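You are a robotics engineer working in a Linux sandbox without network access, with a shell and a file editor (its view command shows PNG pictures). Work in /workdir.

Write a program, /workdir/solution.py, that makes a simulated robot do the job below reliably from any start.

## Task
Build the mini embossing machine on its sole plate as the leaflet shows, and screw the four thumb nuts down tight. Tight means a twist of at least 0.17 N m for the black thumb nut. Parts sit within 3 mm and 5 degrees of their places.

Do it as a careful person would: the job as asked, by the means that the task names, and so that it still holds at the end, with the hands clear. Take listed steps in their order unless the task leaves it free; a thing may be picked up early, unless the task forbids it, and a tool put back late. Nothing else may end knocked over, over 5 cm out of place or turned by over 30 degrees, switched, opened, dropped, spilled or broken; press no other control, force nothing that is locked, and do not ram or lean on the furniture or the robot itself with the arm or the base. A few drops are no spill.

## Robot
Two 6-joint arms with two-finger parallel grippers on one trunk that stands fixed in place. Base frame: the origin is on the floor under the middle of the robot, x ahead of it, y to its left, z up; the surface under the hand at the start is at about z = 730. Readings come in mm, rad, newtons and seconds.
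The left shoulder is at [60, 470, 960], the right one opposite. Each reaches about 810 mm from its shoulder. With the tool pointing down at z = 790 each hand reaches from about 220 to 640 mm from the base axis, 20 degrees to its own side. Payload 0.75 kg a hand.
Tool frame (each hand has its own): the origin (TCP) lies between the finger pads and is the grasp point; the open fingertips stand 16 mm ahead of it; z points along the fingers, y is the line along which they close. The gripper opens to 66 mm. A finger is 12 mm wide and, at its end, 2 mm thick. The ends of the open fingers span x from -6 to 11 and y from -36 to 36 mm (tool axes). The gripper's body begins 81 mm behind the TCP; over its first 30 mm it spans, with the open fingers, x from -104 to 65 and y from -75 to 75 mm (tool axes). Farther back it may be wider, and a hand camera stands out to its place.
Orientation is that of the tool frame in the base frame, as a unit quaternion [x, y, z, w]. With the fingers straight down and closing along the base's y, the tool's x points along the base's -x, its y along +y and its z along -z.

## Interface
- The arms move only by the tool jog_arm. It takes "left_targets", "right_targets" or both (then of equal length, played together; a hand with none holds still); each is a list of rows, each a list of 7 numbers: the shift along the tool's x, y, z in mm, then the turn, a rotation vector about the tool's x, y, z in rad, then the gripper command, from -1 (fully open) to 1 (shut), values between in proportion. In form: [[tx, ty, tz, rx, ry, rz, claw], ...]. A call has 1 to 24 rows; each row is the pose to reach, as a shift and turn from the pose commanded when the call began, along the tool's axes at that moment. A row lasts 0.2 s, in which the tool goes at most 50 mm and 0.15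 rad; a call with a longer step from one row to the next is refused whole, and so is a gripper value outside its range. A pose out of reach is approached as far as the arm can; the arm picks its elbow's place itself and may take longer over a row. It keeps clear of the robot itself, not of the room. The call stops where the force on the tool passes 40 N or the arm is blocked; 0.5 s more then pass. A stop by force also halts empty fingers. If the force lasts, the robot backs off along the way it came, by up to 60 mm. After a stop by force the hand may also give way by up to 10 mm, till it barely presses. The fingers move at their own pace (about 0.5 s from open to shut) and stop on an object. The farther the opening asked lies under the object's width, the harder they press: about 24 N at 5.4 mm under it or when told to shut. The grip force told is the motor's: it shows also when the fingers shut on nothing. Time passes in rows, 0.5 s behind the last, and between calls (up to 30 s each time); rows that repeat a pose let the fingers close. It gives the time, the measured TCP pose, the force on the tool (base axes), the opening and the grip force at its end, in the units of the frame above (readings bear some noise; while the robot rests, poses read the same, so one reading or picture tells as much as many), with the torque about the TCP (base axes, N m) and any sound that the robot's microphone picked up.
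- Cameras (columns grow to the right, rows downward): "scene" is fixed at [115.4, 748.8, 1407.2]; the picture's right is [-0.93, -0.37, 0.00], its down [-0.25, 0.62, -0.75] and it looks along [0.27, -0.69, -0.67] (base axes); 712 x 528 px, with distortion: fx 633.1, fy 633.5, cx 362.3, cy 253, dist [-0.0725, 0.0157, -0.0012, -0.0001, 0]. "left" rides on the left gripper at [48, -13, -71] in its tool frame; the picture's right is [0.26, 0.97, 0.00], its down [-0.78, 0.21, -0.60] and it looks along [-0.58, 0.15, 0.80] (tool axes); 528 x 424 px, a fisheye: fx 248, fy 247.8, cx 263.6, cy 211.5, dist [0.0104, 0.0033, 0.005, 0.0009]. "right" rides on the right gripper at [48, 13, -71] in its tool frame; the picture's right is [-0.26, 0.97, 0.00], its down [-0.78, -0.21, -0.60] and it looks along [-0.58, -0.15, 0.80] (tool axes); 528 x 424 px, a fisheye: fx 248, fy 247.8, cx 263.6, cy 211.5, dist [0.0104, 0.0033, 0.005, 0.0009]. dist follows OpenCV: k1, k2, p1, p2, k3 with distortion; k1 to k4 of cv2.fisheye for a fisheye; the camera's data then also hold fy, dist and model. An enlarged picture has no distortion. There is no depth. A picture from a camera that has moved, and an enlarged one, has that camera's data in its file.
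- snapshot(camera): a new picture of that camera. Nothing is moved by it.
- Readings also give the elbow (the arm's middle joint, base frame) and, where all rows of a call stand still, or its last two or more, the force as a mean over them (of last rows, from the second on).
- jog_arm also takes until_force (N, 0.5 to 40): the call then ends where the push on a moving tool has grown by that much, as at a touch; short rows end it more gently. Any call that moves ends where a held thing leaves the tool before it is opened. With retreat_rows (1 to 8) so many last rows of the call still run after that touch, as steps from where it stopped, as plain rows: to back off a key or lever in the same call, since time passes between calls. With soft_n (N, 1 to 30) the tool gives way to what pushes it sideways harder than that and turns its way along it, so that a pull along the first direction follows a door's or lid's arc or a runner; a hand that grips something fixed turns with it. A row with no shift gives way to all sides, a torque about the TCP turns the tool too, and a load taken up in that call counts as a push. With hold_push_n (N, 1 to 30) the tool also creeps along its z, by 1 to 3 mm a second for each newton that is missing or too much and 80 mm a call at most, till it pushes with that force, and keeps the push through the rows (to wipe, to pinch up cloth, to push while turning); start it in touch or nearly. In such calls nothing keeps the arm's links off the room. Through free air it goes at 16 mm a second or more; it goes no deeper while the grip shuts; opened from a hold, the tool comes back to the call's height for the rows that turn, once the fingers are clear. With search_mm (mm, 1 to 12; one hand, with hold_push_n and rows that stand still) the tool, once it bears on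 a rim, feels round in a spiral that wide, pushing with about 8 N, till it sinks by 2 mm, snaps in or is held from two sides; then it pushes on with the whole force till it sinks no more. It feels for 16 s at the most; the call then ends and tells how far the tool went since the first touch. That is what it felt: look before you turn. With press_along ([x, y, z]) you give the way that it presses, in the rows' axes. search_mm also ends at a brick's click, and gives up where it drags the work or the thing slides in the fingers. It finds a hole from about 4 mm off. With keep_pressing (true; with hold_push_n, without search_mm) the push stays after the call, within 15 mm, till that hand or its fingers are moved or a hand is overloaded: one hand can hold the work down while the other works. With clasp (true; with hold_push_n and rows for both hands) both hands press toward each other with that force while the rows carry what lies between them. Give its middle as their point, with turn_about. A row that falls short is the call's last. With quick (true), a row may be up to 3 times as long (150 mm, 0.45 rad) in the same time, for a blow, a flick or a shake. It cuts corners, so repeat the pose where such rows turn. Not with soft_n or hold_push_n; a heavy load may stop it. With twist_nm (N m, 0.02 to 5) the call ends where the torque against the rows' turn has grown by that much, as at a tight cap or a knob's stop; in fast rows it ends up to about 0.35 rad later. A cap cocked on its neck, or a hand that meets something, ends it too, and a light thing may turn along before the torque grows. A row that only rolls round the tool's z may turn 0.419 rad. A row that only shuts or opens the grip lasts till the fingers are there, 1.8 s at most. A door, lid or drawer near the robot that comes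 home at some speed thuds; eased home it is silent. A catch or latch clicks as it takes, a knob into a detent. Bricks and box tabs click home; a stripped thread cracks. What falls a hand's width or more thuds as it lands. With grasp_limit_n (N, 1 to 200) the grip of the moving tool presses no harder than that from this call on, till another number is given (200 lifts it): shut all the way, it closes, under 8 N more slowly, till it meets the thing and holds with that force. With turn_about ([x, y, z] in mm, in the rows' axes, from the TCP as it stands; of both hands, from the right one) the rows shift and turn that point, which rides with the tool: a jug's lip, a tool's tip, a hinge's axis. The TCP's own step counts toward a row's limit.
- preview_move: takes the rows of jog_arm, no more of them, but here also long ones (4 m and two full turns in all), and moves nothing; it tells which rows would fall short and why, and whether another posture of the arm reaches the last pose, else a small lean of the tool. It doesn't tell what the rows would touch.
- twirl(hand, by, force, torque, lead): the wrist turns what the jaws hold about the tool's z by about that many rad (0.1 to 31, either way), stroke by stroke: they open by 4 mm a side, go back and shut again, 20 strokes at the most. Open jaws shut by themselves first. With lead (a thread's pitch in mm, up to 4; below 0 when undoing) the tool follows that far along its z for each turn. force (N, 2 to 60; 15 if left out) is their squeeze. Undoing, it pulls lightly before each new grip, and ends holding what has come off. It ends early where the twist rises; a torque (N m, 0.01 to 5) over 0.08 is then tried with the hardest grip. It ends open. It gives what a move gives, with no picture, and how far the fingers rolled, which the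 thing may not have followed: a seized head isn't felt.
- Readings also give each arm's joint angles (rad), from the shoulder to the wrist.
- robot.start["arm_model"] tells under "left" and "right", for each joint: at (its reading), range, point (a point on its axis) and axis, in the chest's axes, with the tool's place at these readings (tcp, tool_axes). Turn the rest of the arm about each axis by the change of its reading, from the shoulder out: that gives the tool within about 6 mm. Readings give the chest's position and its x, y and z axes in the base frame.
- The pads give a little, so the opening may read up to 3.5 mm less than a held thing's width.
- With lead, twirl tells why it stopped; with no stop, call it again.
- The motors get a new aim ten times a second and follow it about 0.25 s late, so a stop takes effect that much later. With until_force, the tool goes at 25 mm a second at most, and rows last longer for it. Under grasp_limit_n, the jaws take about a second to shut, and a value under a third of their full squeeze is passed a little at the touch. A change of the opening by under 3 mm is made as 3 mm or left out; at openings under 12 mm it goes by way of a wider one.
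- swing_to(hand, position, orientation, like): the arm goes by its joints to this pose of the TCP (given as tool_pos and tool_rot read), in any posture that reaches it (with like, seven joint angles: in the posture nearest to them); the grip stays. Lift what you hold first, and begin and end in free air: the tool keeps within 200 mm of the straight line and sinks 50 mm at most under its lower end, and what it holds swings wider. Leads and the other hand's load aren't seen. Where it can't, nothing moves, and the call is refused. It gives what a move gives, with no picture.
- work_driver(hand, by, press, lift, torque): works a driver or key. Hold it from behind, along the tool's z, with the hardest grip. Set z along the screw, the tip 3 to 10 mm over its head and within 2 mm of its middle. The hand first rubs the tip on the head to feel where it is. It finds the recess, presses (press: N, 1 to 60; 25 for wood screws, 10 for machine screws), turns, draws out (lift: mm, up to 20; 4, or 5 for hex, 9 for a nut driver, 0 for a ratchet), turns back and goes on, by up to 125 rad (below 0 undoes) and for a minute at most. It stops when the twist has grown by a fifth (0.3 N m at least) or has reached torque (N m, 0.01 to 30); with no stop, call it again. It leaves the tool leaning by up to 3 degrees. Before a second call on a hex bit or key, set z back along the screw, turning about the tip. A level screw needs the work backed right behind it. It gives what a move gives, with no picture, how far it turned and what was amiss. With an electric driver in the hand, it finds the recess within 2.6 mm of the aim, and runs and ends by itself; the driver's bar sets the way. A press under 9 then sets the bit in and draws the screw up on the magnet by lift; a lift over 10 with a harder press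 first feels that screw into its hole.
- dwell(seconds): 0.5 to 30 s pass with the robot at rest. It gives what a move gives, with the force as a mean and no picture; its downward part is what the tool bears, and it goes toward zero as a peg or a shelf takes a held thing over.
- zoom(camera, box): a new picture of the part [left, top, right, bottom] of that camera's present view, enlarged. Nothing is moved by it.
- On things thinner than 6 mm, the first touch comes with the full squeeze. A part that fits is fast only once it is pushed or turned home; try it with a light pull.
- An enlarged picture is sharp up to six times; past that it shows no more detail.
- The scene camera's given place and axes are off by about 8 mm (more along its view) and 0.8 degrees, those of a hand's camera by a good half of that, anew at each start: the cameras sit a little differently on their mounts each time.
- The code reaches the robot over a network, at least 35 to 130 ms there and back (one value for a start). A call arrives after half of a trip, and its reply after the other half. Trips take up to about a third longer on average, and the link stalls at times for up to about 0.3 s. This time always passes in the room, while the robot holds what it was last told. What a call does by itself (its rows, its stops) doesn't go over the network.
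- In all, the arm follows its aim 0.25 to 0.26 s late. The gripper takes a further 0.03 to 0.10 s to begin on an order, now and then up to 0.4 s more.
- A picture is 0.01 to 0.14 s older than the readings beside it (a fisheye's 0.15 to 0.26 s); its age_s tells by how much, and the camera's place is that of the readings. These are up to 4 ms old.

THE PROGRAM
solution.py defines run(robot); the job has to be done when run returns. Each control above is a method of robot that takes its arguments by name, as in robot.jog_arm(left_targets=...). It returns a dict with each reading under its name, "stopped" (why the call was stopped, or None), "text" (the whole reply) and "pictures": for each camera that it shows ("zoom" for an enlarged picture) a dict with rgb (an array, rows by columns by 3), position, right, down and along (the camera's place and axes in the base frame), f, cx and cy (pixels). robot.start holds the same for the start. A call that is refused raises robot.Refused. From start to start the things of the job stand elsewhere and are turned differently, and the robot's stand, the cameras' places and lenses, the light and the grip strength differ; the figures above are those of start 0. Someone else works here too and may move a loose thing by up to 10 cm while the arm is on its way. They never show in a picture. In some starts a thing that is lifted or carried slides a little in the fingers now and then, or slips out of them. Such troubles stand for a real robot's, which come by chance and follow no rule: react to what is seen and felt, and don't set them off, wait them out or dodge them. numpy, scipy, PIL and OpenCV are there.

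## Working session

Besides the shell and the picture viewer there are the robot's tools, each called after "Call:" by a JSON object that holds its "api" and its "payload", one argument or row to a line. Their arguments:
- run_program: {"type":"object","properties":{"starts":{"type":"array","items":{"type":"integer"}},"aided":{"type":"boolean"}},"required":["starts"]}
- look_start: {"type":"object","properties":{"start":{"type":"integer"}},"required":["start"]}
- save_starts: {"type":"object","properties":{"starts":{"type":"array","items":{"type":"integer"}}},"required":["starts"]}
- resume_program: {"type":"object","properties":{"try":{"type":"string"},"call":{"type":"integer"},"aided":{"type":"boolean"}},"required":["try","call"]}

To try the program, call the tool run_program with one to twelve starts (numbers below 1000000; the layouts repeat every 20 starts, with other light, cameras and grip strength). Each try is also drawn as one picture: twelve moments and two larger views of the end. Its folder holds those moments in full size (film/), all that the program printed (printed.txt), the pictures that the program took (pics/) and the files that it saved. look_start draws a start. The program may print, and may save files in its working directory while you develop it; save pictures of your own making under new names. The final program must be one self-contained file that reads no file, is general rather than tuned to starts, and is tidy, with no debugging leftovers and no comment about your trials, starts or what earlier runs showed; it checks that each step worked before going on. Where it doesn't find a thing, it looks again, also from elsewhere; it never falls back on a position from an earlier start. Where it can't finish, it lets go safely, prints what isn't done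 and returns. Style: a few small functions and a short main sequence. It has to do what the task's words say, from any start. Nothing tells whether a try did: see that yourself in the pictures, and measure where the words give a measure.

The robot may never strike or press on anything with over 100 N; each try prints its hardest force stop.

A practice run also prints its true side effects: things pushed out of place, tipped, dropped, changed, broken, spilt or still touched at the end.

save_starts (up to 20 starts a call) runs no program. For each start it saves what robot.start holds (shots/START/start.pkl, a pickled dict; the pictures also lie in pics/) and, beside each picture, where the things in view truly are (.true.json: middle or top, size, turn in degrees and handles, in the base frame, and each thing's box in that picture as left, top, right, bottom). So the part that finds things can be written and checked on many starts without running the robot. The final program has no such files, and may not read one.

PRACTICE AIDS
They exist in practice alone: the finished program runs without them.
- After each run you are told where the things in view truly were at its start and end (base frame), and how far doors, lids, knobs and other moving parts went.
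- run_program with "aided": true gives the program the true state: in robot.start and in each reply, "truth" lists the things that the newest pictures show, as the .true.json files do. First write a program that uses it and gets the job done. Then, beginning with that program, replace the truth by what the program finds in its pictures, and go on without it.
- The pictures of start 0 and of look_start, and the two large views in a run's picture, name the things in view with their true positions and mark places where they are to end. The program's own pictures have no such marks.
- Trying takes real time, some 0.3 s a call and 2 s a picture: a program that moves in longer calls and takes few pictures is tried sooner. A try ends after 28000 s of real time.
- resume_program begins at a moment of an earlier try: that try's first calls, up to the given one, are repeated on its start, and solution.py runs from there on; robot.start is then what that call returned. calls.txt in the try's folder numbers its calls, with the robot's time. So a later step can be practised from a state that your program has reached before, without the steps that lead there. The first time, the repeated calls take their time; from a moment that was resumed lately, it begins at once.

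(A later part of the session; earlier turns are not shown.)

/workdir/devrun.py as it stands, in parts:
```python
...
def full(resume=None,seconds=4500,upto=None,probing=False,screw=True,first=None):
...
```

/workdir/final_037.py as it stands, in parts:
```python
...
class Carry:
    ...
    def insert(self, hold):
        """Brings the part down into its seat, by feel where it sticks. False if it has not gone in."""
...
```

Call:
{"api": "run_program", "payload": {
  "starts": [221,223,226,227,228,229,232,233,235,237],
  "aided": false
}}

```text
start 221: the program ran to its end; ended at 2037 s after 1054 calls; force stops 0; side effects: none; picture: runs/037_start221/film.png
truly, at the start (base frame, mm): teal bearing block middle [364.0, 160.0, 757.0], turned 112.0 degrees; teal bearing block middle [627.0, 9.0, 757.0], turned 166.0 degrees; cream bearing block middle [590.0, 85.0, 768.0], turned 96.0 degrees; cream bearing block middle [492.0, 221.0, 768.0], turned -51.0 degrees; orange bearing block middle [516.0, 375.0, 756.0], turned -1.0 degrees; orange bearing block middle [418.0, 283.0, 759.0], turned 89.0 degrees; plain steel roller middle [606.0, -245.0, 769.0], turned -90.0 degrees; roller with crank middle [535.0, -261.0, 780.0], turned -90.0 degrees; cream feed bed middle [631.0, 280.0, 762.0], turned 7.0 degrees; cream feed bed middle [407.0, 397.0, 753.0], turned -3.0 degrees; teal machine hood middle [415.0, -170.0, 768.0], turned -90.0 degrees; black thumb nut middle [495.0, -315.0, 757.0], turned -13.0 degrees; black thumb nut middle [541.0, -382.0, 742.0], turned 155.0 degrees; black thumb nut middle [490.0, -360.0, 757.0], turned 96.0 degrees; black thumb nut middle [439.0, -412.0, 740.0], turned 173.0 degrees; sole plate middle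 [515.0, 5.0, 802.0], turned -90.0 degrees
truly, at the end (base frame, mm): teal bearing block middle [515.0, 52.0, 767.0], turned -90.0 degrees; teal bearing block middle [514.0, -41.0, 767.0], turned 89.0 degrees; cream bearing block middle [514.0, -41.0, 798.0], turned -91.0 degrees; cream bearing block middle [515.0, 51.0, 798.0], turned -91.0 degrees; orange bearing block middle [516.0, 51.0, 831.0], turned -91.0 degrees; orange bearing block middle [515.0, -40.0, 831.0], turned 90.0 degrees; plain steel roller middle [515.0, 6.0, 776.0], turned 89.0 degrees; roller with crank middle [515.0, -10.0, 802.0], turned -91.0 degrees; cream feed bed middle [556.0, 6.0, 772.0], turned -92.0 degrees; cream feed bed middle [474.0, 6.0, 772.0], turned 90.0 degrees; teal machine hood middle [515.0, 5.0, 855.0], turned -90.0 degrees; black thumb nut middle [487.0, 51.0, 859.0], turned -85.0 degrees; black thumb nut middle [543.0, 51.0, 859.0], turned -131.0 degrees; black thumb nut middle [487.0, -41.0, 859.0], turned 35.0 degrees; black thumb nut middle [543.0, -41.0, 859.0], turned -62.0 degrees; yellow t-shirt middle [685.0, 516.0, 758.0], its own corners (two of the hem, then the upper outer ends) [[748.0, 498.0, 732.0], [719.0, 585.0, 732.0], [689.0, 612.0, 731.0], [729.0, 434.0, 731.0]], the middle of its top edge [585.0, 537.0, 732.0], 21% lying open

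start 223: the program ran to its end; ended at 1879 s after 1007 calls; force stops 1, the hardest at 40 N; side effects: none; picture: runs/037_start223/film.png
truly, at the start (base frame, mm): teal bearing block middle [298.0, -103.0, 757.0], turned 12.0 degrees; teal bearing block middle [493.0, -188.0, 757.0], turned 78.0 degrees; cream bearing block middle [558.0, 74.0, 768.0], turned 106.0 degrees; cream bearing block middle [337.0, 239.0, 768.0], turned -98.0 degrees; orange bearing block middle [467.0, 273.0, 759.0], turned 160.0 degrees; orange bearing block middle [380.0, 145.0, 759.0], turned -90.0 degrees; plain steel roller middle [556.0, -295.0, 769.0], turned -90.0 degrees; roller with crank middle [485.0, -311.0, 780.0], turned -90.0 degrees; cream feed bed middle [465.0, 143.0, 762.0], turned -174.0 degrees; cream feed bed middle [389.0, 375.0, 745.0], turned 22.0 degrees; teal machine hood middle [365.0, -220.0, 768.0], turned -90.0 degrees; black thumb nut middle [378.0, -444.0, 740.0], turned 76.0 degrees; black thumb nut middle [382.0, -398.0, 757.0], turned -151.0 degrees; black thumb nut middle [327.0, -479.0, 740.0], turned -41.0 degrees; black thumb nut middle [347.0, -350.0, 757.0], turned -153.0 degrees; sole plate middle [465.0, -45.0, 802.0], turned -90.0 degrees
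truly, at the end (base frame, mm): teal bearing block middle [464.0, 1.0, 767.0], turned 90.0 degrees; teal bearing block middle [464.0, -91.0, 767.0], turned 90.0 degrees; cream bearing block middle [465.0, -91.0, 798.0], turned 90.0 degrees; cream bearing block middle [465.0, 1.0, 798.0], turned 90.0 degrees; orange bearing block middle [465.0, 1.0, 831.0], turned -90.0 degrees; orange bearing block middle [465.0, -91.0, 831.0], turned -90.0 degrees; plain steel roller middle [464.0, -44.0, 776.0], turned -90.0 degrees; roller with crank middle [462.0, -62.0, 802.0], turned -90.0 degrees; cream feed bed middle [423.0, -46.0, 772.0], turned 89.0 degrees; cream feed bed middle [505.0, -45.0, 772.0], turned -91.0 degrees; teal machine hood middle [465.0, -45.0, 855.0], turned 90.0 degrees; black thumb nut middle [493.0, 1.0, 859.0], turned 30.0 degrees; black thumb nut middle [437.0, -91.0, 859.0], turned -38.0 degrees; black thumb nut middle [493.0, -91.0, 859.0], turned -79.0 degrees; black thumb nut middle [437.0, 1.0, 859.0], turned -1.0 degrees; yellow t-shirt middle [635.0, 466.0, 758.0], its own corners (two of the hem, then the upper outer ends) [[698.0, 448.0, 732.0], [669.0, 535.0, 732.0], [639.0, 562.0, 731.0], [679.0, 384.0, 731.0]], the middle of its top edge [535.0, 487.0, 732.0], 21% lying open
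Trying again: the feed bed is not where it was seen.

start 226: the program ran to its end; ended at 3233 s after 1737 calls; force stops 0; side effects: none; picture: runs/037_start226/film.png
truly, at the start (base frame, mm): teal bearing block middle [344.0, 58.0, 757.0], turned -54.0 degrees; teal bearing block middle [624.0, -298.0, 740.0], turned 167.0 degrees; cream bearing block middle [591.0, 134.0, 768.0], turned -11.0 degrees; cream bearing block middle [332.0, 234.0, 768.0], turned 106.0 degrees; orange bearing block middle [452.0, 254.0, 759.0], turned 178.0 degrees; orange bearing block middle [380.0, 195.0, 759.0], turned -90.0 degrees; plain steel roller middle [556.0, -245.0, 769.0], turned -90.0 degrees; roller with crank middle [485.0, -261.0, 780.0], turned -90.0 degrees; cream feed bed middle [467.0, 405.0, 749.0], turned -165.0 degrees; cream feed bed middle [328.0, 393.0, 757.0], turned 110.0 degrees; teal machine hood middle [365.0, -170.0, 768.0], turned -90.0 degrees; black thumb nut middle [322.0, -396.0, 740.0], turned -170.0 degrees; black thumb nut middle [539.0, -357.0, 757.0], turned -170.0 degrees; black thumb nut middle [401.0, -412.0, 740.0], turned -91.0 degrees; black thumb nut middle [344.0, -293.0, 757.0], turned 135.0 degrees; sole plate middle [465.0, 5.0, 802.0], turned -90.0 degrees
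truly, at the end (base frame, mm): teal bearing block middle [465.0, 52.0, 767.0], turned -90.0 degrees; teal bearing block middle [464.0, -41.0, 767.0], turned 90.0 degrees; cream bearing block middle [465.0, 52.0, 798.0], turned 90.0 degrees; cream bearing block middle [464.0, -41.0, 798.0], turned -90.0 degrees; orange bearing block middle [465.0, 52.0, 831.0], turned 90.0 degrees; orange bearing block middle [465.0, -40.0, 831.0], turned 90.0 degrees; plain steel roller middle [465.0, 6.0, 776.0], turned -90.0 degrees; roller with crank middle [464.0, -10.0, 802.0], turned -90.0 degrees; cream feed bed middle [424.0, 5.0, 772.0], turned 90.0 degrees; cream feed bed middle [506.0, 6.0, 772.0], turned -90.0 degrees; teal machine hood middle [464.0, 5.0, 855.0], turned 90.0 degrees; black thumb nut middle [493.0, -40.0, 859.0], turned -29.0 degrees; black thumb nut middle [437.0, -41.0, 859.0], turned 150.0 degrees; black thumb nut middle [493.0, 52.0, 859.0], turned 121.0 degrees; black thumb nut middle [437.0, 51.0, 859.0], turned -115.0 degrees; yellow t-shirt middle [635.0, 516.0, 758.0], its own corners (two of the hem, then the upper outer ends) [[698.0, 498.0, 732.0], [669.0, 585.0, 732.0], [639.0, 612.0, 731.0], [679.0, 434.0, 731.0]], the middle of its top edge [535.0, 537.0, 732.0], 21% lying open
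Trying again: the teal bearing block is not where it was seen.
Trying again: what the left hand holds does not come up.
Trying again: the cream bearing block is not where it was seen.
Trying again: the cream bearing block slipped out of the fingers.
Trying again: the cream bearing block is not where it was seen.
Trying again: the cream bearing block is not where it was seen.
Trying again: the fingers missed the cream bearing block.
Trying again: the cream bearing block slipped out of the fingers.
Trying again: the roller with crank slipped out of the fingers.

start 227: the program ran to its end; ended at 1987 s after 1097 calls; force stops 1, the hardest at 40 N; side effects: none; picture: runs/037_start227/film.png
truly, at the start (base frame, mm): teal bearing block middle [364.0, 159.0, 757.0], turned 19.0 degrees; teal bearing block middle [676.0, -296.0, 737.0], turned 15.0 degrees; cream bearing block middle [543.0, 139.0, 768.0], turned 145.0 degrees; cream bearing block middle [574.0, 249.0, 768.0], turned -117.0 degrees; orange bearing block middle [641.0, 307.0, 759.0], turned -167.0 degrees; orange bearing block middle [469.0, 361.0, 759.0], turned 30.0 degrees; plain steel roller middle [606.0, -245.0, 769.0], turned -90.0 degrees; roller with crank middle [535.0, -261.0, 780.0], turned -90.0 degrees; cream feed bed middle [563.0, 351.0, 762.0], turned 55.0 degrees; cream feed bed middle [387.0, 339.0, 762.0], turned 173.0 degrees; teal machine hood middle [415.0, -170.0, 768.0], turned -90.0 degrees; black thumb nut middle [479.0, -401.0, 740.0], turned -158.0 degrees; black thumb nut middle [606.0, -352.0, 757.0], turned -139.0 degrees; black thumb nut middle [422.0, -292.0, 757.0], turned 87.0 degrees; black thumb nut middle [422.0, -401.0, 740.0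], turned 21.0 degrees; embossing machine board middle [490.0, 5.0, 764.0], turned -90.0 degrees
truly, at the end (base frame, mm): teal bearing block middle [514.0, 52.0, 767.0], turned 90.0 degrees; teal bearing block middle [515.0, -40.0, 767.0], turned -90.0 degrees; cream bearing block middle [515.0, -41.0, 798.0], turned -90.0 degrees; cream bearing block middle [514.0, 51.0, 798.0], turned -90.0 degrees; orange bearing block middle [515.0, -41.0, 831.0], turned -90.0 degrees; orange bearing block middle [514.0, 52.0, 831.0], turned -90.0 degrees; plain steel roller middle [514.0, 6.0, 776.0], turned -90.0 degrees; roller with crank middle [514.0, -10.0, 802.0], turned -90.0 degrees; cream feed bed middle [473.0, 6.0, 772.0], turned 90.0 degrees; cream feed bed middle [555.0, 6.0, 772.0], turned -90.0 degrees; teal machine hood middle [514.0, 5.0, 855.0], turned -90.0 degrees; black thumb nut middle [542.0, 51.0, 859.0], turned 33.0 degrees; black thumb nut middle [486.0, -40.0, 859.0], turned -145.0 degrees; black thumb nut middle [486.0, 52.0, 859.0], turned 31.0 degrees; black thumb nut middle [542.0, -41.0, 859.0], turned -28.0 degrees; yellow t-shirt middle [685.0, 516.0, 758.0], its own corners (two of the hem, then the upper outer ends) [[748.0, 498.0, 732.0], [719.0, 585.0, 732.0], [689.0, 612.0, 731.0], [729.0, 434.0, 731.0]], the middle of its top edge [585.0, 537.0, 732.0], 21% lying open
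Trying again: the fingers missed the teal bearing block.
Trying again: the teal bearing block is not where it was seen.
Trying again: the teal bearing block slipped out of the fingers.
Trying again: the fingers missed the cream bearing block.

start 228: the program ran to its end; ended at 1768 s after 981 calls; force stops 0; side effects: none; picture: runs/037_start228/film.png
truly, at the start (base frame, mm): teal bearing block middle [269.0, 23.0, 757.0], turned -9.0 degrees; teal bearing block middle [477.0, -209.0, 757.0], turned 83.0 degrees; cream bearing block middle [523.0, -9.0, 768.0], turned -21.0 degrees; cream bearing block middle [323.0, 124.0, 768.0], turned 85.0 degrees; orange bearing block middle [485.0, 95.0, 759.0], turned -90.0 degrees; orange bearing block middle [533.0, 233.0, 759.0], turned 162.0 degrees; plain steel roller middle [506.0, -345.0, 769.0], turned -90.0 degrees; roller with crank middle [435.0, -361.0, 780.0], turned -90.0 degrees; cream feed bed middle [454.0, 210.0, 762.0], turned -70.0 degrees; cream feed bed middle [338.0, 304.0, 754.0], turned 109.0 degrees; teal machine hood middle [315.0, -270.0, 768.0], turned -90.0 degrees; black thumb nut middle [388.0, -308.0, 757.0], turned 111.0 degrees; black thumb nut middle [311.0, -423.0, 757.0], turned -87.0 degrees; black thumb nut middle [344.0, -485.0, 740.0], turned -73.0 degrees; black thumb nut middle [400.0, -490.0, 740.0], turned 121.0 degrees; sole plate middle [415.0, -95.0, 802.0], turned -90.0 degrees
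truly, at the end (base frame, mm): teal bearing block middle [415.0, -141.0, 767.0], turned -90.0 degrees; teal bearing block middle [414.0, -48.0, 767.0], turned -90.0 degrees; cream bearing block middle [415.0, -141.0, 798.0], turned 90.0 degrees; cream bearing block middle [414.0, -49.0, 798.0], turned -90.0 degrees; orange bearing block middle [415.0, -141.0, 831.0], turned -90.0 degrees; orange bearing block middle [414.0, -49.0, 831.0], turned 90.0 degrees; plain steel roller middle [415.0, -94.0, 776.0], turned -90.0 degrees; roller with crank middle [414.0, -110.0, 802.0], turned -90.0 degrees; cream feed bed middle [455.0, -94.0, 772.0], turned -90.0 degrees; cream feed bed middle [374.0, -95.0, 772.0], turned 90.0 degrees; teal machine hood middle [414.0, -96.0, 855.0], turned 90.0 degrees; black thumb nut middle [387.0, -49.0, 859.0], turned -103.0 degrees; black thumb nut middle [387.0, -141.0, 859.0], turned -151.0 degrees; black thumb nut middle [443.0, -49.0, 859.0], turned -125.0 degrees; black thumb nut middle [443.0, -141.0, 859.0], turned 127.0 degrees; yellow t-shirt middle [585.0, 416.0, 758.0], its own corners (two of the hem, then the upper outer ends) [[648.0, 398.0, 732.0], [619.0, 485.0, 732.0], [589.0, 512.0, 731.0], [629.0, 334.0, 731.0]], the middle of its top edge [485.0, 437.0, 732.0], 21% lying open
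Trying again: the feed bed is not where it was seen.

start 229: the program ran to its end; ended at 1823 s after 993 calls; force stops 0; side effects: none; picture: runs/037_start229/film.png
truly, at the start (base frame, mm): teal bearing block middle [347.0, 39.0, 757.0], turned 7.0 degrees; teal bearing block middle [585.0, -130.0, 757.0], turned -90.0 degrees; cream bearing block middle [540.0, 115.0, 768.0], turned 41.0 degrees; cream bearing block middle [492.0, 246.0, 768.0], turned -142.0 degrees; orange bearing block middle [467.0, 390.0, 754.0], turned -161.0 degrees; orange bearing block middle [532.0, 346.0, 759.0], turned -79.0 degrees; plain steel roller middle [606.0, -245.0, 769.0], turned -90.0 degrees; roller with crank middle [535.0, -261.0, 780.0], turned -90.0 degrees; cream feed bed middle [641.0, 338.0, 762.0], turned 34.0 degrees; cream feed bed middle [398.0, 330.0, 762.0], turned -31.0 degrees; teal machine hood middle [415.0, -170.0, 768.0], turned -90.0 degrees; black thumb nut middle [477.0, -267.0, 757.0], turned 130.0 degrees; black thumb nut middle [509.0, -385.0, 740.0], turned -131.0 degrees; black thumb nut middle [596.0, -328.0, 757.0], turned 34.0 degrees; black thumb nut middle [458.0, -452.0, 742.0], turned -28.0 degrees; sole plate middle [515.0, 5.0, 802.0], turned -90.0 degrees
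truly, at the end (base frame, mm): teal bearing block middle [514.0, 51.0, 767.0], turned 90.0 degrees; teal bearing block middle [514.0, -40.0, 767.0], turned -90.0 degrees; cream bearing block middle [515.0, -40.0, 798.0], turned 90.0 degrees; cream bearing block middle [514.0, 52.0, 798.0], turned 90.0 degrees; orange bearing block middle [514.0, 52.0, 831.0], turned 90.0 degrees; orange bearing block middle [515.0, -40.0, 831.0], turned -90.0 degrees; plain steel roller middle [514.0, 6.0, 776.0], turned 90.0 degrees; roller with crank middle [514.0, -10.0, 802.0], turned -90.0 degrees; cream feed bed middle [473.0, 5.0, 772.0], turned 90.0 degrees; cream feed bed middle [556.0, 5.0, 772.0], turned -90.0 degrees; teal machine hood middle [514.0, 5.0, 855.0], turned -90.0 degrees; black thumb nut middle [487.0, 51.0, 859.0], turned -152.0 degrees; black thumb nut middle [543.0, -41.0, 859.0], turned 179.0 degrees; black thumb nut middle [487.0, -41.0, 859.0], turned 18.0 degrees; black thumb nut middle [543.0, 51.0, 859.0], turned 137.0 degrees; yellow t-shirt middle [685.0, 516.0, 758.0], its own corners (two of the hem, then the upper outer ends) [[748.0, 498.0, 732.0], [719.0, 585.0, 732.0], [689.0, 612.0, 731.0], [729.0, 434.0, 731.0]], the middle of its top edge [585.0, 537.0, 732.0], 21% lying open
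Trying again: the feed bed is not where it was seen.
Trying again: what the left hand holds does not come up.
Trying again: the orange bearing block slipped out of the fingers.

start 232: the program ran to its end; ended at 1773 s after 1001 calls; force stops 0; side effects: none; picture: runs/037_start232/film.png
truly, at the start (base frame, mm): teal bearing block middle [335.0, 101.0, 757.0], turned 94.0 degrees; teal bearing block middle [624.0, -361.0, 750.0], turned -57.0 degrees; cream bearing block middle [579.0, 31.0, 768.0], turned -11.0 degrees; cream bearing block middle [481.0, 303.0, 768.0], turned 75.0 degrees; orange bearing block middle [506.0, 191.0, 759.0], turned -34.0 degrees; orange bearing block middle [422.0, 147.0, 759.0], turned 37.0 degrees; plain steel roller middle [556.0, -295.0, 769.0], turned -90.0 degrees; roller with crank middle [485.0, -311.0, 780.0], turned -90.0 degrees; cream feed bed middle [589.0, 245.0, 762.0], turned 153.0 degrees; cream feed bed middle [326.0, 260.0, 762.0], turned -52.0 degrees; teal machine hood middle [365.0, -220.0, 768.0], turned -90.0 degrees; black thumb nut middle [448.0, -456.0, 740.0], turned -144.0 degrees; black thumb nut middle [442.0, -352.0, 757.0], turned 10.0 degrees; black thumb nut middle [313.0, -430.0, 740.0], turned 107.0 degrees; black thumb nut middle [342.0, -361.0, 757.0], turned -23.0 degrees; sole plate middle [465.0, -45.0, 802.0], turned -90.0 degrees
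truly, at the end (base frame, mm): teal bearing block middle [465.0, 1.0, 767.0], turned -90.0 degrees; teal bearing block middle [464.0, -91.0, 767.0], turned -90.0 degrees; cream bearing block middle [465.0, -91.0, 798.0], turned -90.0 degrees; cream bearing block middle [464.0, 0.0, 798.0], turned -90.0 degrees; orange bearing block middle [465.0, 1.0, 831.0], turned -90.0 degrees; orange bearing block middle [464.0, -91.0, 831.0], turned 90.0 degrees; plain steel roller middle [464.0, -45.0, 776.0], turned -90.0 degrees; roller with crank middle [464.0, -61.0, 802.0], turned -90.0 degrees; cream feed bed middle [423.0, -45.0, 772.0], turned 90.0 degrees; cream feed bed middle [505.0, -45.0, 772.0], turned -89.0 degrees; teal machine hood middle [464.0, -44.0, 855.0], turned 90.0 degrees; black thumb nut middle [493.0, -91.0, 859.0], turned 4.0 degrees; black thumb nut middle [437.0, 1.0, 859.0], turned -23.0 degrees; black thumb nut middle [493.0, 1.0, 859.0], turned 56.0 degrees; black thumb nut middle [437.0, -91.0, 859.0], turned 114.0 degrees; yellow t-shirt middle [635.0, 466.0, 758.0], its own corners (two of the hem, then the upper outer ends) [[698.0, 448.0, 732.0], [669.0, 535.0, 732.0], [639.0, 562.0, 731.0], [679.0, 384.0, 731.0]], the middle of its top edge [535.0, 487.0, 732.0], 21% lying open
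Trying again: the feed bed is not where it was seen.
Trying again: the feed bed is not where it was seen.

start 233: the program ran to its end; ended at 1935 s after 1026 calls; force stops 0; side effects: none; picture: runs/037_start233/film.png
truly, at the start (base frame, mm): teal bearing block middle [349.0, 84.0, 757.0], turned 9.0 degrees; teal bearing block middle [624.0, 25.0, 757.0], turned -156.0 degrees; cream bearing block middle [542.0, 129.0, 768.0], turned 167.0 degrees; cream bearing block middle [666.0, 353.0, 763.0], turned -107.0 degrees; orange bearing block middle [612.0, 283.0, 759.0], turned -30.0 degrees; orange bearing block middle [465.0, 229.0, 759.0], turned -128.0 degrees; plain steel roller middle [606.0, -245.0, 769.0], turned -90.0 degrees; roller with crank middle [535.0, -261.0, 780.0], turned -90.0 degrees; cream feed bed middle [489.0, 350.0, 762.0], turned -19.0 degrees; cream feed bed middle [381.0, 395.0, 755.0], turned 78.0 degrees; teal machine hood middle [415.0, -170.0, 768.0], turned -90.0 degrees; black thumb nut middle [473.0, -249.0, 757.0], turned -5.0 degrees; black thumb nut middle [383.0, -392.0, 740.0], turned -34.0 degrees; black thumb nut middle [449.0, -410.0, 740.0], turned -65.0 degrees; black thumb nut middle [487.0, -291.0, 757.0], turned -108.0 degrees; embossing machine board middle [490.0, 5.0, 764.0], turned -90.0 degrees
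truly, at the end (base frame, mm): teal bearing block middle [514.0, 52.0, 767.0], turned -90.0 degrees; teal bearing block middle [514.0, -40.0, 767.0], turned -90.0 degrees; cream bearing block middle [514.0, -41.0, 798.0], turned -90.0 degrees; cream bearing block middle [514.0, 51.0, 798.0], turned -90.0 degrees; orange bearing block middle [514.0, 52.0, 831.0], turned -90.0 degrees; orange bearing block middle [514.0, -41.0, 831.0], turned -90.0 degrees; plain steel roller middle [514.0, 5.0, 776.0], turned 90.0 degrees; roller with crank middle [514.0, -11.0, 802.0], turned -90.0 degrees; cream feed bed middle [555.0, 5.0, 772.0], turned -90.0 degrees; cream feed bed middle [473.0, 5.0, 772.0], turned 90.0 degrees; teal machine hood middle [514.0, 6.0, 855.0], turned -90.0 degrees; black thumb nut middle [487.0, 51.0, 859.0], turned 47.0 degrees; black thumb nut middle [543.0, 51.0, 859.0], turned 154.0 degrees; black thumb nut middle [543.0, -41.0, 859.0], turned 56.0 degrees; black thumb nut middle [487.0, -41.0, 859.0], turned -27.0 degrees; yellow t-shirt middle [685.0, 516.0, 758.0], its own corners (two of the hem, then the upper outer ends) [[748.0, 498.0, 732.0], [719.0, 585.0, 732.0], [689.0, 612.0, 731.0], [729.0, 434.0, 731.0]], the middle of its top edge [585.0, 537.0, 732.0], 21% lying open
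Trying again: the feed bed is not where it was seen.

start 235: the program ran to its end; ended at 1825 s after 981 calls; force stops 0; side effects: none; picture: runs/037_start235/film.png
truly, at the start (base frame, mm): teal bearing block middle [306.0, 319.0, 757.0], turned -22.0 degrees; teal bearing block middle [491.0, -73.0, 757.0], turned -93.0 degrees; cream bearing block middle [535.0, 140.0, 768.0], turned -90.0 degrees; cream bearing block middle [359.0, 206.0, 768.0], turned 38.0 degrees; orange bearing block middle [448.0, 191.0, 759.0], turned 17.0 degrees; orange bearing block middle [632.0, 380.0, 737.0], turned -137.0 degrees; plain steel roller middle [556.0, -245.0, 769.0], turned -90.0 degrees; roller with crank middle [485.0, -261.0, 780.0], turned -90.0 degrees; cream feed bed middle [510.0, 340.0, 762.0], turned 14.0 degrees; cream feed bed middle [421.0, 393.0, 754.0], turned 0.0 degrees; teal machine hood middle [365.0, -170.0, 768.0], turned -90.0 degrees; black thumb nut middle [531.0, -340.0, 757.0], turned 91.0 degrees; black thumb nut middle [474.0, -382.0, 740.0], turned 87.0 degrees; black thumb nut middle [421.0, -425.0, 742.0], turned 74.0 degrees; black thumb nut middle [309.0, -318.0, 757.0], turned 33.0 degrees; sole plate middle [465.0, 5.0, 802.0], turned -90.0 degrees
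truly, at the end (base frame, mm): teal bearing block middle [465.0, 52.0, 767.0], turned -90.0 degrees; teal bearing block middle [466.0, -40.0, 767.0], turned -90.0 degrees; cream bearing block middle [466.0, -40.0, 798.0], turned -90.0 degrees; cream bearing block middle [465.0, 51.0, 798.0], turned -90.0 degrees; orange bearing block middle [465.0, -40.0, 831.0], turned 90.0 degrees; orange bearing block middle [465.0, 51.0, 831.0], turned -90.0 degrees; plain steel roller middle [465.0, 5.0, 776.0], turned -90.0 degrees; roller with crank middle [466.0, -11.0, 802.0], turned -89.0 degrees; cream feed bed middle [506.0, 5.0, 772.0], turned -89.0 degrees; cream feed bed middle [423.0, 5.0, 772.0], turned 90.0 degrees; teal machine hood middle [465.0, 5.0, 855.0], turned 90.0 degrees; black thumb nut middle [437.0, -41.0, 859.0], turned 139.0 degrees; black thumb nut middle [493.0, -41.0, 859.0], turned 20.0 degrees; black thumb nut middle [493.0, 51.0, 859.0], turned 122.0 degrees; black thumb nut middle [437.0, 51.0, 859.0], turned -71.0 degrees; yellow t-shirt middle [635.0, 516.0, 758.0], its own corners (two of the hem, then the upper outer ends) [[698.0, 498.0, 732.0], [669.0, 585.0, 732.0], [639.0, 612.0, 731.0], [679.0, 434.0, 731.0]], the middle of its top edge [535.0, 537.0, 732.0], 21% lying open
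Trying again: the plain roller is not where it was seen.

start 237: the program ran to its end; ended at 1837 s after 1003 calls; force stops 0; side effects: none; picture: runs/037_start237/film.png
truly, at the start (base frame, mm): teal bearing block middle [298.0, 76.0, 757.0], turned -10.0 degrees; teal bearing block middle [504.0, -101.0, 757.0], turned -39.0 degrees; cream bearing block middle [556.0, 114.0, 768.0], turned 14.0 degrees; cream bearing block middle [368.0, 226.0, 768.0], turned 95.0 degrees; orange bearing block middle [529.0, 356.0, 759.0], turned 107.0 degrees; orange bearing block middle [563.0, 188.0, 760.0], turned -102.0 degrees; plain steel roller middle [556.0, -245.0, 769.0], turned -90.0 degrees; roller with crank middle [485.0, -261.0, 780.0], turned -90.0 degrees; cream feed bed middle [486.0, 262.0, 762.0], turned 126.0 degrees; cream feed bed middle [328.0, 362.0, 762.0], turned -119.0 degrees; teal machine hood middle [365.0, -170.0, 768.0], turned -90.0 degrees; black thumb nut middle [384.0, -387.0, 740.0], turned 35.0 degrees; black thumb nut middle [376.0, -267.0, 757.0], turned 150.0 degrees; black thumb nut middle [493.0, -477.0, 740.0], turned 22.0 degrees; black thumb nut middle [294.0, -412.0, 740.0], turned 41.0 degrees; sole plate middle [465.0, 5.0, 802.0], turned -90.0 degrees
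truly, at the end (base frame, mm): teal bearing block middle [466.0, 51.0, 767.0], turned 89.0 degrees; teal bearing block middle [464.0, -40.0, 767.0], turned -90.0 degrees; cream bearing block middle [464.0, -40.0, 798.0], turned 90.0 degrees; cream bearing block middle [466.0, 51.0, 798.0], turned -91.0 degrees; orange bearing block middle [466.0, 51.0, 831.0], turned 89.0 degrees; orange bearing block middle [465.0, -40.0, 831.0], turned -90.0 degrees; plain steel roller middle [465.0, 5.0, 776.0], turned 89.0 degrees; roller with crank middle [465.0, -11.0, 802.0], turned -91.0 degrees; cream feed bed middle [506.0, 5.0, 772.0], turned -90.0 degrees; cream feed bed middle [424.0, 5.0, 772.0], turned 91.0 degrees; teal machine hood middle [465.0, 5.0, 855.0], turned 89.0 degrees; black thumb nut middle [437.0, -41.0, 859.0], turned -172.0 degrees; black thumb nut middle [437.0, 51.0, 859.0], turned 56.0 degrees; black thumb nut middle [493.0, 51.0, 859.0], turned -109.0 degrees; black thumb nut middle [493.0, -41.0, 859.0], turned -170.0 degrees; yellow t-shirt middle [635.0, 516.0, 758.0], its own corners (two of the hem, then the upper outer ends) [[698.0, 498.0, 732.0], [669.0, 585.0, 732.0], [639.0, 612.0, 731.0], [679.0, 434.0, 731.0]], the middle of its top edge [535.0, 537.0, 732.0], 21% lying open
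```

View /workdir/runs/037_start226/film.png

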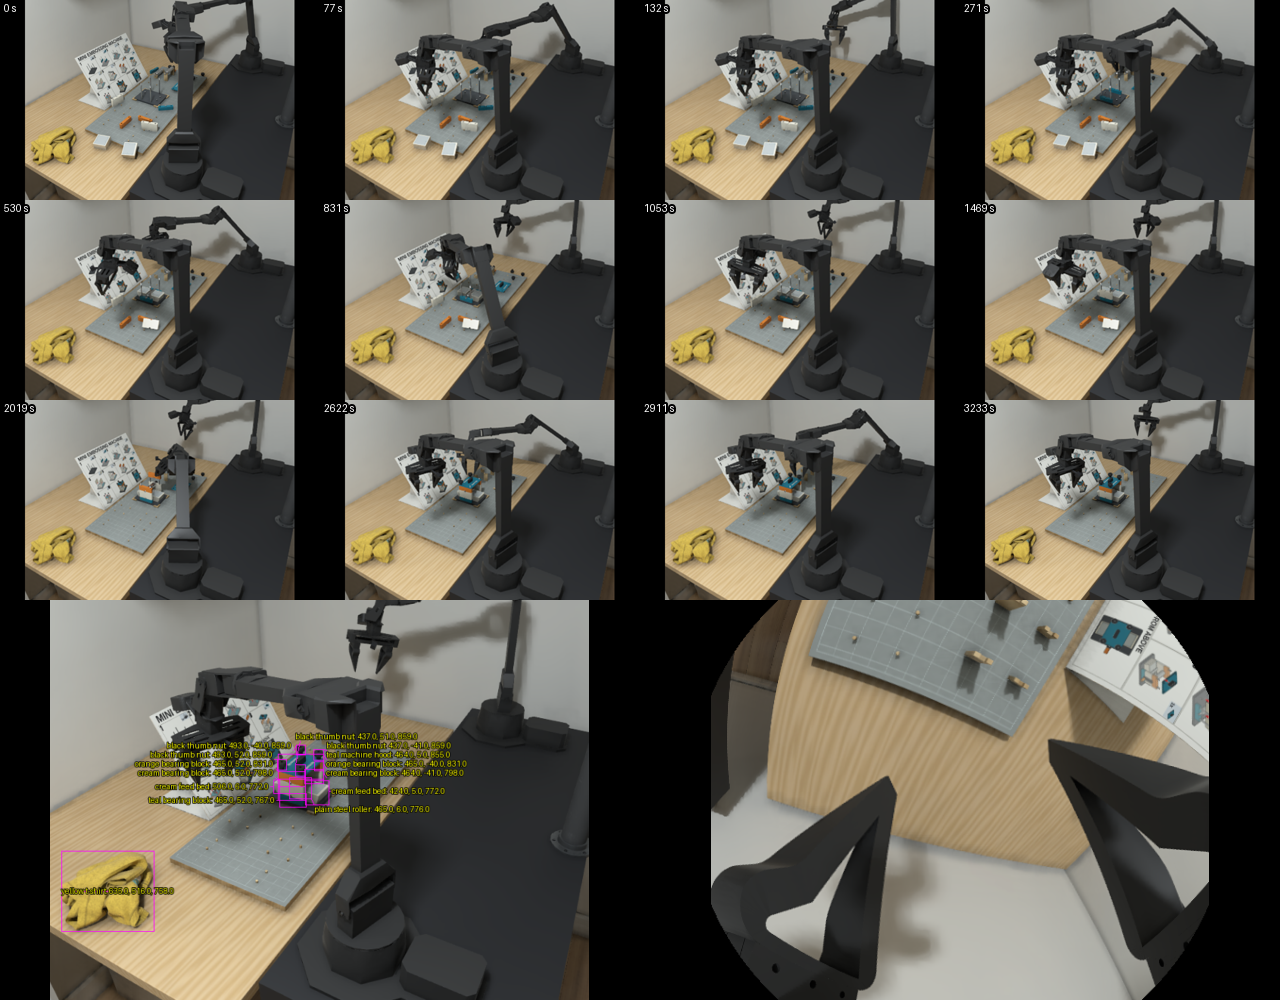

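```bash
cd /workdir; for s in 221 223 226 227 228 229 232 233 235 237; do echo "== $s: $(cat runs/037_start$s/printed.txt | tr '\n' '|' | cut -c1-700)"; done; ls runs/037_start226; grep -n -i "torque\|twist" runs/037_start226/calls.txt | head -12 | cut -c1-300; tail -5 runs/037_start226/calls.txt | cut -c1-300
```

```text
== 221: 
== 223: Trying again: the feed bed is not where it was seen.|
== 226: Trying again: the teal bearing block is not where it was seen.|Trying again: what the left hand holds does not come up.|Trying again: the cream bearing block is not where it was seen.|Trying again: the cream bearing block slipped out of the fingers.|Trying again: the cream bearing block is not where it was seen.|Trying again: the cream bearing block is not where it was seen.|Trying again: the fingers missed the cream bearing block.|Trying again: the cream bearing block slipped out of the fingers.|Trying again: the roller with crank slipped out of the fingers.|
== 227: Trying again: the fingers missed the teal bearing block.|Trying again: the teal bearing block is not where it was seen.|Trying again: the teal bearing block slipped out of the fingers.|Trying again: the fingers missed the cream bearing block.|
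== 228: Trying again: the feed bed is not where it was seen.|
== 229: Trying again: the feed bed is not where it was seen.|Trying again: what the left hand holds does not come up.|Trying again: the orange bearing block slipped out of the fingers.|
== 232: Trying again: the feed bed is not where it was seen.|Trying again: the feed bed is not where it was seen.|
== 233: Trying again: the feed bed is not where it was seen.|
== 235: Trying again: the plain roller is not where it was seen.|
== 237: 
calls.txt
film
film.png
pics
printed.txt
solution.py
1733 3228.6 s jog_arm
1734 3230.0 s jog_arm
1735 3230.1 s snapshot
1736 3230.3 s zoom
1737 3232.8 s jog_arm
```

```bash
cd /workdir && cat devrun.py; grep -l "probe" *.py runs/*/solution.py 2>/dev/null | head -20
```

```text
"""helpers for dev solutions"""
import sys,os,time,traceback
import dev,machine as m,numpy as np
from machine import *
from explib import start_no
NAME={'teal bearing block':TEAL,'cream bearing block':CREAM,'orange bearing block':ORANGE,'plain steel roller':PLAIN,'roller with crank':CRANKED,'cream feed bed':BED,'teal machine hood':HOOD,'black thumb nut':NUT}
def guarded(f,seconds=1500):
    def run(robot):
        robot=dev.hook(m,robot,seconds); t0=time.time(); dev.LOGF=open('log.txt','w',buffering=1); dev.ROBOT=robot
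        try: f(robot)
        except BaseException as e:
            dev.LOGF.write(traceback.format_exc()); print('EXC',repr(e)[:150])
        finally:
            dev.save(); print('real',round(time.time()-t0),'cpu',round(time.process_time()))
    return run
def compare(b,n):
    out=[]; tr=[t for t in dev.things(n) if t['name'] in NAME]
    for p in b.loose:
        c=[t for t in tr if NAME[t['name']] is p.kind]; tilt=np.degrees(np.arccos(p.place[2,2].clip(-1,1)))
        if not c: continue
        t=min(c,key=lambda t:norm(t['at']-p.middle)); d=norm(t['at']-p.middle)
        if d>4 or p.share<.68 or min(abs(tilt-t['tilt']),abs(180-tilt-t['tilt']) if p.kind in(CREAM,) else 99)>7 and p.kind is not PLAIN: out.append(f'{p.kind.name[:6]} {p.share:.2f} d{d:.0f} tilt {tilt:.0f}/{t["tilt"]}')
    return len(b.loose),out

def note(*a):
    dev.LOGF.write(f'[{dev.ROBOT.n} t={dev.ROBOT.t:.0f}] '+' '.join(str(x) for x in a)+'\n')
def v6(T): v=vector(T); return np.r_[v[:3],np.degrees(v[3:])].round(1)
def lean(T): return round(float(np.degrees(np.arccos(-T[2,2].clip(-1,1)))))
def instrument():
    import builtins
    def wrap(o,name,after=None,before=None):
        f=getattr(o,name)
        def g(*a,**k):
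            if before: before(*a,**k)
            r=f(*a,**k)
            if after: after(r,*a,**k)
            return r
        setattr(o,name,g)
    def jog(r,arm,rows,**k):
        dev.ROBOT.grip=dev.ROBOT.last[arm.side+'_grasp_force']; dev.ROBOT.maxgrip=dev.ROBOT.grip if dev.ROBOT.grip>10 else dev.ROBOT.__dict__.get('maxgrip',0); t=dev.ROBOT.last.get('text',''); snd=[l for l in t.split('\n') if any(w in l.lower() for w in('sound','heard','thud','crack','click','short'))]
        note('   jog',arm.side[0],len(rows),'tip',apply(arm.tool,PAD).round(1),'lean',lean(arm.tool),'w',arm.width,'F',arm.force,'M',arm.moment,arm.stopped or '',*snd)
    wrap(m.Arm,'jog',jog)
    def fol(r,arm,path,pace=40,**k): dev.CTRL.append((dev.ROBOT.n,arm.side,bool(r),pace,arm.opening,*arm.before,path[-1].copy(),arm.joints.copy(),arm.play.copy(),len(path)))
    wrap(m.Arm,'follow',fol,lambda arm,*a,**k:setattr(arm,'before',(arm.joints.copy(),arm.play.copy())))
    def fit(r,p,shape,start,*a,**k):
        for e in dev.PICS[-3:]:
            if e['ref']() is p and r.evidence>e.get('evidence',-1e9): e.update(evidence=r.evidence,share=r.share,place=r.place,kind=[k for k in KINDS if k.shape is shape][:1])
    wrap(m,'fit',fit)
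    wrap(m,'plan_pick',lambda r,b,part,seats: note('PICK',part.kind.name,part.middle.round(),f'share {part.share:.2f} tilt',lean(-part.place),r and (r[0].side,'lean',lean(r[1].tool),'w',float(r[3]),'open',float(r[1].opening),'cost',round(float(b.dev[0]),1),'seat' if b.dev[1].seat is not None else 'stop','skew',round(float(tilt(part.kind,r[1].place,part.place))))),lambda *a:dev.TAG.__setitem__(0,'confirm'))
    wrap(m,'plan_put',lambda r,*a: note('PUT',r and (r.place[:3,3].round(),'lean',lean(r.tool),'seat' if r.seat is not None else 'stop')))
    wrap(m,'confirm',lambda r,b,arm,part: note(' confirm',v6(inv(part.place)@r.place),f"share {dev.PICS[-1]['share']:.2f}"))
    wrap(m.Carry,'measure',lambda r,c,g: note(' held',v6(inv(g[0])@c.held),f"share {dev.PICS[-1].get('share',0):.2f}"),lambda *a:dev.TAG.__setitem__(0,'held'))
    wrap(m,'inspect',lambda r,b,arm,kind,place: note(' inspect',v6(inv(place)@r.place),f'share {r.share:.2f}'),lambda *a:dev.TAG.__setitem__(0,'inspect'))
    wrap(m,'lower',lambda r,arm,tool: note(' lower',r,(arm.tool[:3,3]-tool[:3,3]).round(1)))
    wrap(m.Carry,'insert',lambda r,c,hold: note(' insert',r,v6(inv(hold.place)@c.arm.tool@c.held)))
    wrap(m.Arm,'feel_down',lambda r,arm: note(' FELT',[l for l in dev.ROBOT.last['text'].split('\n') if 'first touch' in l]))
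    wrap(m.Carry,'start_thread',lambda r,c,hold: note(' THREAD',r,(c.arm.tool@c.held)[:3,3].round(1)))
    wrap(m,'screw_down',lambda r,*a: note(' screwed',r[1:],'grip',dev.ROBOT.maxgrip))
    wrap(m,'plan_stroke',lambda r,*a: note('STROKE',r[0].side,5*len(r[1])-5,'lean',lean(r[1][0])))
    wrap(m.Bench,'scan',None,lambda b,spot,*a,**k:(dev.TAG.__setitem__(0,'scan'),note('scan',np.round(spot),*[x.name for x in (a[0] if a else [])])))
    def mark(b,*a):
        pr=builtins.print; builtins.print=note
        try: dev.checkpoint(dev.ROBOT,'',b); dev.save()
        finally: builtins.print=pr
    wrap(m,'move_part',None,mark)
    wrap(m.Bench,'survey',lambda r,b: note('SURVEY',*compare(b,start_no())))
    def say(*a):
        note('SAY',*a)
        if not a[0].startswith('Trying'): print(*a)
    m.print=say
def probe(bench,seat):
    arm,stroke=m.plan_stroke(bench,seat); k0=max(len(stroke)//2-6,0)
    hold=Hold(stroke[k0],STROKE_OPENING,None,None); above,near=way_in(arm,hold,bench.obstacles())
    bench.use(arm).travel(above); arm.look(); arm.opening=STROKE_OPENING
    arm.follow(arm.solve(np.vstack([line(arm.tool,near),line(near,hold.tool)])),pace=10); arm.settle(hold.tool,within=1.2); arm.grip(0)
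    from explib import true_plate
    out=[]
    for k in range(k0,min(k0+13,len(stroke))):
        arm.follow(arm.solve(stroke[k:k+1])); mz=arm.moment[2]
        arm.snapshot(); t=[t for t in dev.ROBOT.last.get('truth',[]) if 'nut' in t['name'] and norm(np.array(t['centre'][:2])-true_plate()[:2]-seat[:2,3])<8]
        out.append(f"{mz:.2f}/{t[0]['yaw'] if t else 0:.0f}")
    note('PROBE',seat[:2,3],'lean',lean(arm.tool),'grip',dev.ROBOT.grip,*out)
    withdraw(bench,arm,STROKE_OPENING,Part(NUT,seat))
def full(resume=None,seconds=4500,upto=None,probing=False,screw=True,first=None):
    def f(robot):
        instrument()
        if probing:
            tg=m.tighten
            def tighten(b,seat): tg(b,seat); probe(b,seat)
            m.tighten=tighten
        if not screw: m.tighten=lambda *a:None
        if upto: m.LEAFLET=m.LEAFLET[:upto]
        if resume:
            b=dev.restore(robot,*(resume[start_no()] if isinstance(resume,dict) else resume))
            for a in b.arms: a.update(robot.start) if a.side+'_tool_pos' in robot.start else None
            b.survey=lambda:None; cls=m.Bench; m.Bench=lambda r:(setattr(m,"Bench",cls),b)[1]; b.__class__=cls
            del b.survey; cls.survey=lambda s:None
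            if first: first(b)
        m.run(robot); note('END'); print('sim',round(robot.t))
    return guarded(f,seconds)
def drops(first_kind=None,upto=8,seconds=9000,resume=None,times=1):
    """forced drops over the plate, once for each kind from some kind on"""
    from explib import true_plate
    g=full(upto=upto,screw=False,seconds=seconds,resume=resume)
    def run(robot):
        n=start_no(); rng=np.random.default_rng(n); order=[k for k,_ in m.LEAFLET[:8]]
        todo=order[(n%8 if first_kind is None else first_kind):]*times
        bring=m.Carry.bring_over; scan=m.Bench.scan_machine
        def truth(kind): return [(t['at'].round().tolist(),t['yaw'],t['tilt']) for t in [dict(t,at=np.array(t['centre'])-true_plate()) for t in dev.ROBOT.last.get('truth',[]) if NAME.get(t['name']) is kind]]
        def bring_over(c,seats):
            if c.kind in todo and c.direct and (len(seats)==1 or rng.random()<.5):
                hold=m.plan_put(c.bench,c.arm,c.kind,c.held,seats,c.direct)
                if hold is not None and hold.seat is not None:
                    for _ in range(30):
                        xy=rng.uniform(-1,1,2)*[70,55]
                        tool=pose([*xy-hold.place[:2,3],0])@hold.tool; tool=pose((138-c.arm.lowest(tool))*Z)@tool
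                        if c.arm.slack(tool[None])[0]>0: break
                    todo.remove(c.kind); c.arm.travel(tool); c.arm.grip(min(c.width+12,66)); c.arm.grip(0); note('DROP',c.kind.name,xy.round())
                    c.check()
            return bring(c,seats)
        def scan_machine(b,arm,kind):
            dev.TAG[0]='stray'; t=time.process_time(); k=len(b.sightings); dev.checkpoint(dev.ROBOT,'',b) if 0 else None
            scan(b,arm,kind); dev.PICS[-1].update(built=[(p.kind,p.place) for p in b.built],want=kind,truth=truth(kind)); dev.save()
            note('STRAY',kind.name,[(p.middle.round().tolist(),lean(-p.place),round(p.share,2)) for p in b.sightings[k:]],'truth',truth(kind),'cpu',round(time.process_time()-t))
        m.Carry.bring_over=bring_over; m.Bench.scan_machine=scan_machine
        g(robot)
    return run
devrun.py
```

```bash
cd /workdir && cat dev.py; ls runs/034_start141; grep -n -i "stroke\|twist\|torque" runs/034_start141/log.txt | tail -30 | cut -c1-220
```

```text
import numpy as np,pickle
np.set_printoptions(precision=2,suppress=True,linewidth=200)
import glob
def source(): return ''.join(open(f).read() for f in sorted(glob.glob('/workdir/src/*.py')))
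def load():
    import types,sys
    open('/workdir/machine.py','w').write(source()); sys.modules.pop('machine',None)
    import machine; return machine
class Fake:
    def __init__(s,n): s.start=pickle.load(open(f'/workdir/shots/{n}/start.pkl','rb'))


import json,cv2,os,time,signal,traceback
class Proxy:
    """counts calls, so that logged pictures can be matched with pics/NNN_*.png"""
    def __init__(s,robot): s.r=robot; s.start=robot.start; s.Refused=robot.Refused; s.n=0; s.t=0; s.last=robot.start
    def __getattr__(s,name):
        def f(**kw):
            s.n+=1; out=getattr(s.r,name)(**kw); s.t=out.get('time_s',s.t); s.last=out; return out
        return f
PICS=[]; TAG=['']; CTRL=[]
def hook(m,robot,seconds):
    def stop(*a): raise SystemExit('watchdog')
    signal.signal(signal.SIGALRM,stop); signal.alarm(seconds)
    P=Proxy(robot)
    for name in ('snapshot','zoom'):
        def wrap(f,name=name):
            def g(arm,*a,**k):
                p=f(arm,*a,**k); p.n=P.n; p.file=f'{P.n:03d}_{"zoom" if name=="zoom" else arm.side}'
                PICS.append(dict(file=p.file,side=arm.side,tag=TAG[0],camera=p.camera,opening=arm.width,tool=arm.tool,joints=arm.joints,ref=__import__('weakref').ref(p))); return p
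            return g
        setattr(m.Arm,name,wrap(getattr(m.Arm,name)))
    look=m.Arm.look
    def look2(arm):
        p=look(arm); PICS[-1].update(camera=p.camera,tool=arm.tool); return p
    m.Arm.look=look2
    return P
def save(**extra): pickle.dump(dict(pics=[{k:v for k,v in p.items() if k!='ref'} for p in PICS],ctrl=CTRL,**extra),open('log.pkl','wb'))
def log(run):
    L=pickle.load(open(f'/workdir/runs/{run}/log.pkl','rb'))
    files=sorted([f[:-5] for f in glob.glob(f'/workdir/runs/{run}/pics/*.json') if '/000_' not in f and '.true' not in f],key=lambda f:int(f.split('/')[-1].split('_')[0]))
    assert len(files)>=len(L['pics']),(len(files),len(L['pics']))
    for e,f in zip(L['pics'],files[len(files)-len(L['pics']):]): e['path']=f; e['run']=run
    return L
def picture(m,e):
    f=e['path']; d=json.load(open(f+'.json')); d['rgb']=cv2.imread(f+'.png')[:,:,::-1].copy()
    p=m.Picture(d,e['camera']); p.entry=e; p.blockers=[(sh,e['tool']@m.pose(sg*e['opening']/2*m.Y)) for sg,sh in m.FINGERS.items()]; return p
def checkpoint(robot,name,state):
    import copyreg
    class P(pickle.Pickler):
        def persistent_id(s,o): return 'robot' if isinstance(o,Proxy) else None
    with open(f'state_{robot.n}.pkl','wb') as f: P(f).dump(state)
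    print(f'[checkpoint {name}: call {robot.n}, t={robot.t:.0f}]')
def restore(robot,run,call):
    class U(pickle.Unpickler):
        def persistent_load(s,i): return robot
    robot.n=call
    return U(open(f'/workdir/runs/{run}/state_{call}.pkl','rb')).load()
def things(n):
    from explib import true_plate
    out=[]
    for f in glob.glob(f'/workdir/shots/{n%20}/pics/*.true.json'):
        for t in json.load(open(f))['things']:
            if not any(o['name']==t['name'] and o['centre']==t['centre'] for o in out): out.append(t)
    for t in out: t['at']=np.array(t['centre'])-true_plate(n)
    return out
def draw(m,p,items,k=1,im=None,col=(0,0,255)):
    if im is None: im=cv2.resize(p.rgb[:,:,::-1],None,fx=k,fy=k,interpolation=cv2.INTER_CUBIC)
    for sh,T in items:
        i=sh.edges(m.apply(np.linalg.inv(T),p.camera[:3,3]))
        a,b=[(p.project(m.apply(T,sh.middles[i]+sg*sh.steps[i]*.3))+.5)*k-.5 for sg in(-1,1)]
        for u,v in zip(a,b):
            if np.abs(u).max()<5000 and np.abs(v).max()<5000: cv2.line(im,tuple((u*16).astype(int)),tuple((v*16).astype(int)),col,1,cv2.LINE_AA,4)
    return im
if __name__=='__main__': load()
calls.txt
film
film.png
log.pkl
log.txt
pics
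printed.txt
solution.py
state_1068.pkl
state_240.pkl
state_279.pkl
state_315.pkl
state_347.pkl
state_385.pkl
state_416.pkl
state_453.pkl
state_483.pkl
state_520.pkl
state_554.pkl
state_590.pkl
state_622.pkl
state_648.pkl
state_673.pkl
state_818.pkl
state_844.pkl
state_958.pkl
state_972.pkl
638:[746 t=982] STROKE left 100 lean 30
698:[807 t=1178]    jog l 14 tip [ 27.9  45.9 119.3] lean 30 w 22.4 F [-11.8  15.3  -2.9] M [-0.55 -0.19 -0.42] stopped in row 5 (left hand): the torque grew by the amount asked; the commanded pose is now the measured on
702:[811 t=1183]    jog l 14 tip [ 28.2  46.  117.5] lean 30 w 22.4 F [-15.9  20.8  -4.5] M [-0.24 -0.04 -0.3 ] stopped in row 2 (left hand): the torque grew by the amount asked; the commanded pose is now the measured on
782:[886 t=1280] STROKE right 95 lean 30
843:[948 t=1488]    jog r 13 tip [ 27.9 -44.8 118.9] lean 31 w 22.4 F [-23.7 -13.4  -6.1] M [ 0.2  -0.38 -0.47] stopped in row 2 (right hand): the torque grew by the amount asked; the commanded pose is now the measured o
846:[951 t=1493]    jog r 13 tip [ 27.7 -45.6 118.8] lean 30 w 22.4 F [-17.4 -11.9   0.4] M [ 0.2  -0.29 -0.34] stopped in row 5 (right hand): the torque grew by the amount asked; the commanded pose is now the measured o
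905:[1012 t=1561] STROKE right 135 lean 22
949:[1057 t=1748]    jog r 19 tip [-27.7 -46.4 119.2] lean 22 w 22.8 F [-20.8 -14.8  -5. ] M [ 0.03 -0.28 -0.29] stopped in row 4 (right hand): the torque grew by the amount asked; the commanded pose is now the measured 
953:[1061 t=1753]    jog r 19 tip [-27.8 -46.3 120.2] lean 22 w 22.8 F [-20.5 -14.7  -4.7] M [ 0.06 -0.17 -0.3 ] stopped in row 4 (right hand): the torque grew by the amount asked; the commanded pose is now the measured 
999:[1104 t=1802] STROKE left 145 lean 22
1038:[1144 t=1976]    jog l 20 tip [-28.2  45.7 116.3] lean 22 w 22.4 F [10.2 -7.7  6.3] M [ 0.17  0.37 -0.37] stopped in row 14 (left hand): the torque grew by the amount asked; the commanded pose is now the measured on
1042:[1148 t=1983]    jog l 20 tip [-27.4  46.9 116.6] lean 22 w 22.4 F [-13.7  19.4  -2.6] M [-0.31 -0.03 -0.48] stopped in row 4 (left hand): the torque grew by the amount asked; the commanded pose is now the measured 
```

```bash
cd /workdir && cat > solution.py <<'E'
import sys; sys.path.insert(0,'/workdir')
from devrun import *
run=full(seconds=9000,probing=True)
E
grep -n "def true_plate" -A8 explib.py; grep -n "def start_no" -A4 explib.py
```

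```text
110:def true_plate(n=None): return np.array([*PLATES.get((start_no() if n is None else n)%20,(515,5)),747.])
108:def start_no():
109-    import os; return int(os.getcwd().split('start')[-1])
110-def true_plate(n=None): return np.array([*PLATES.get((start_no() if n is None else n)%20,(515,5)),747.])
```

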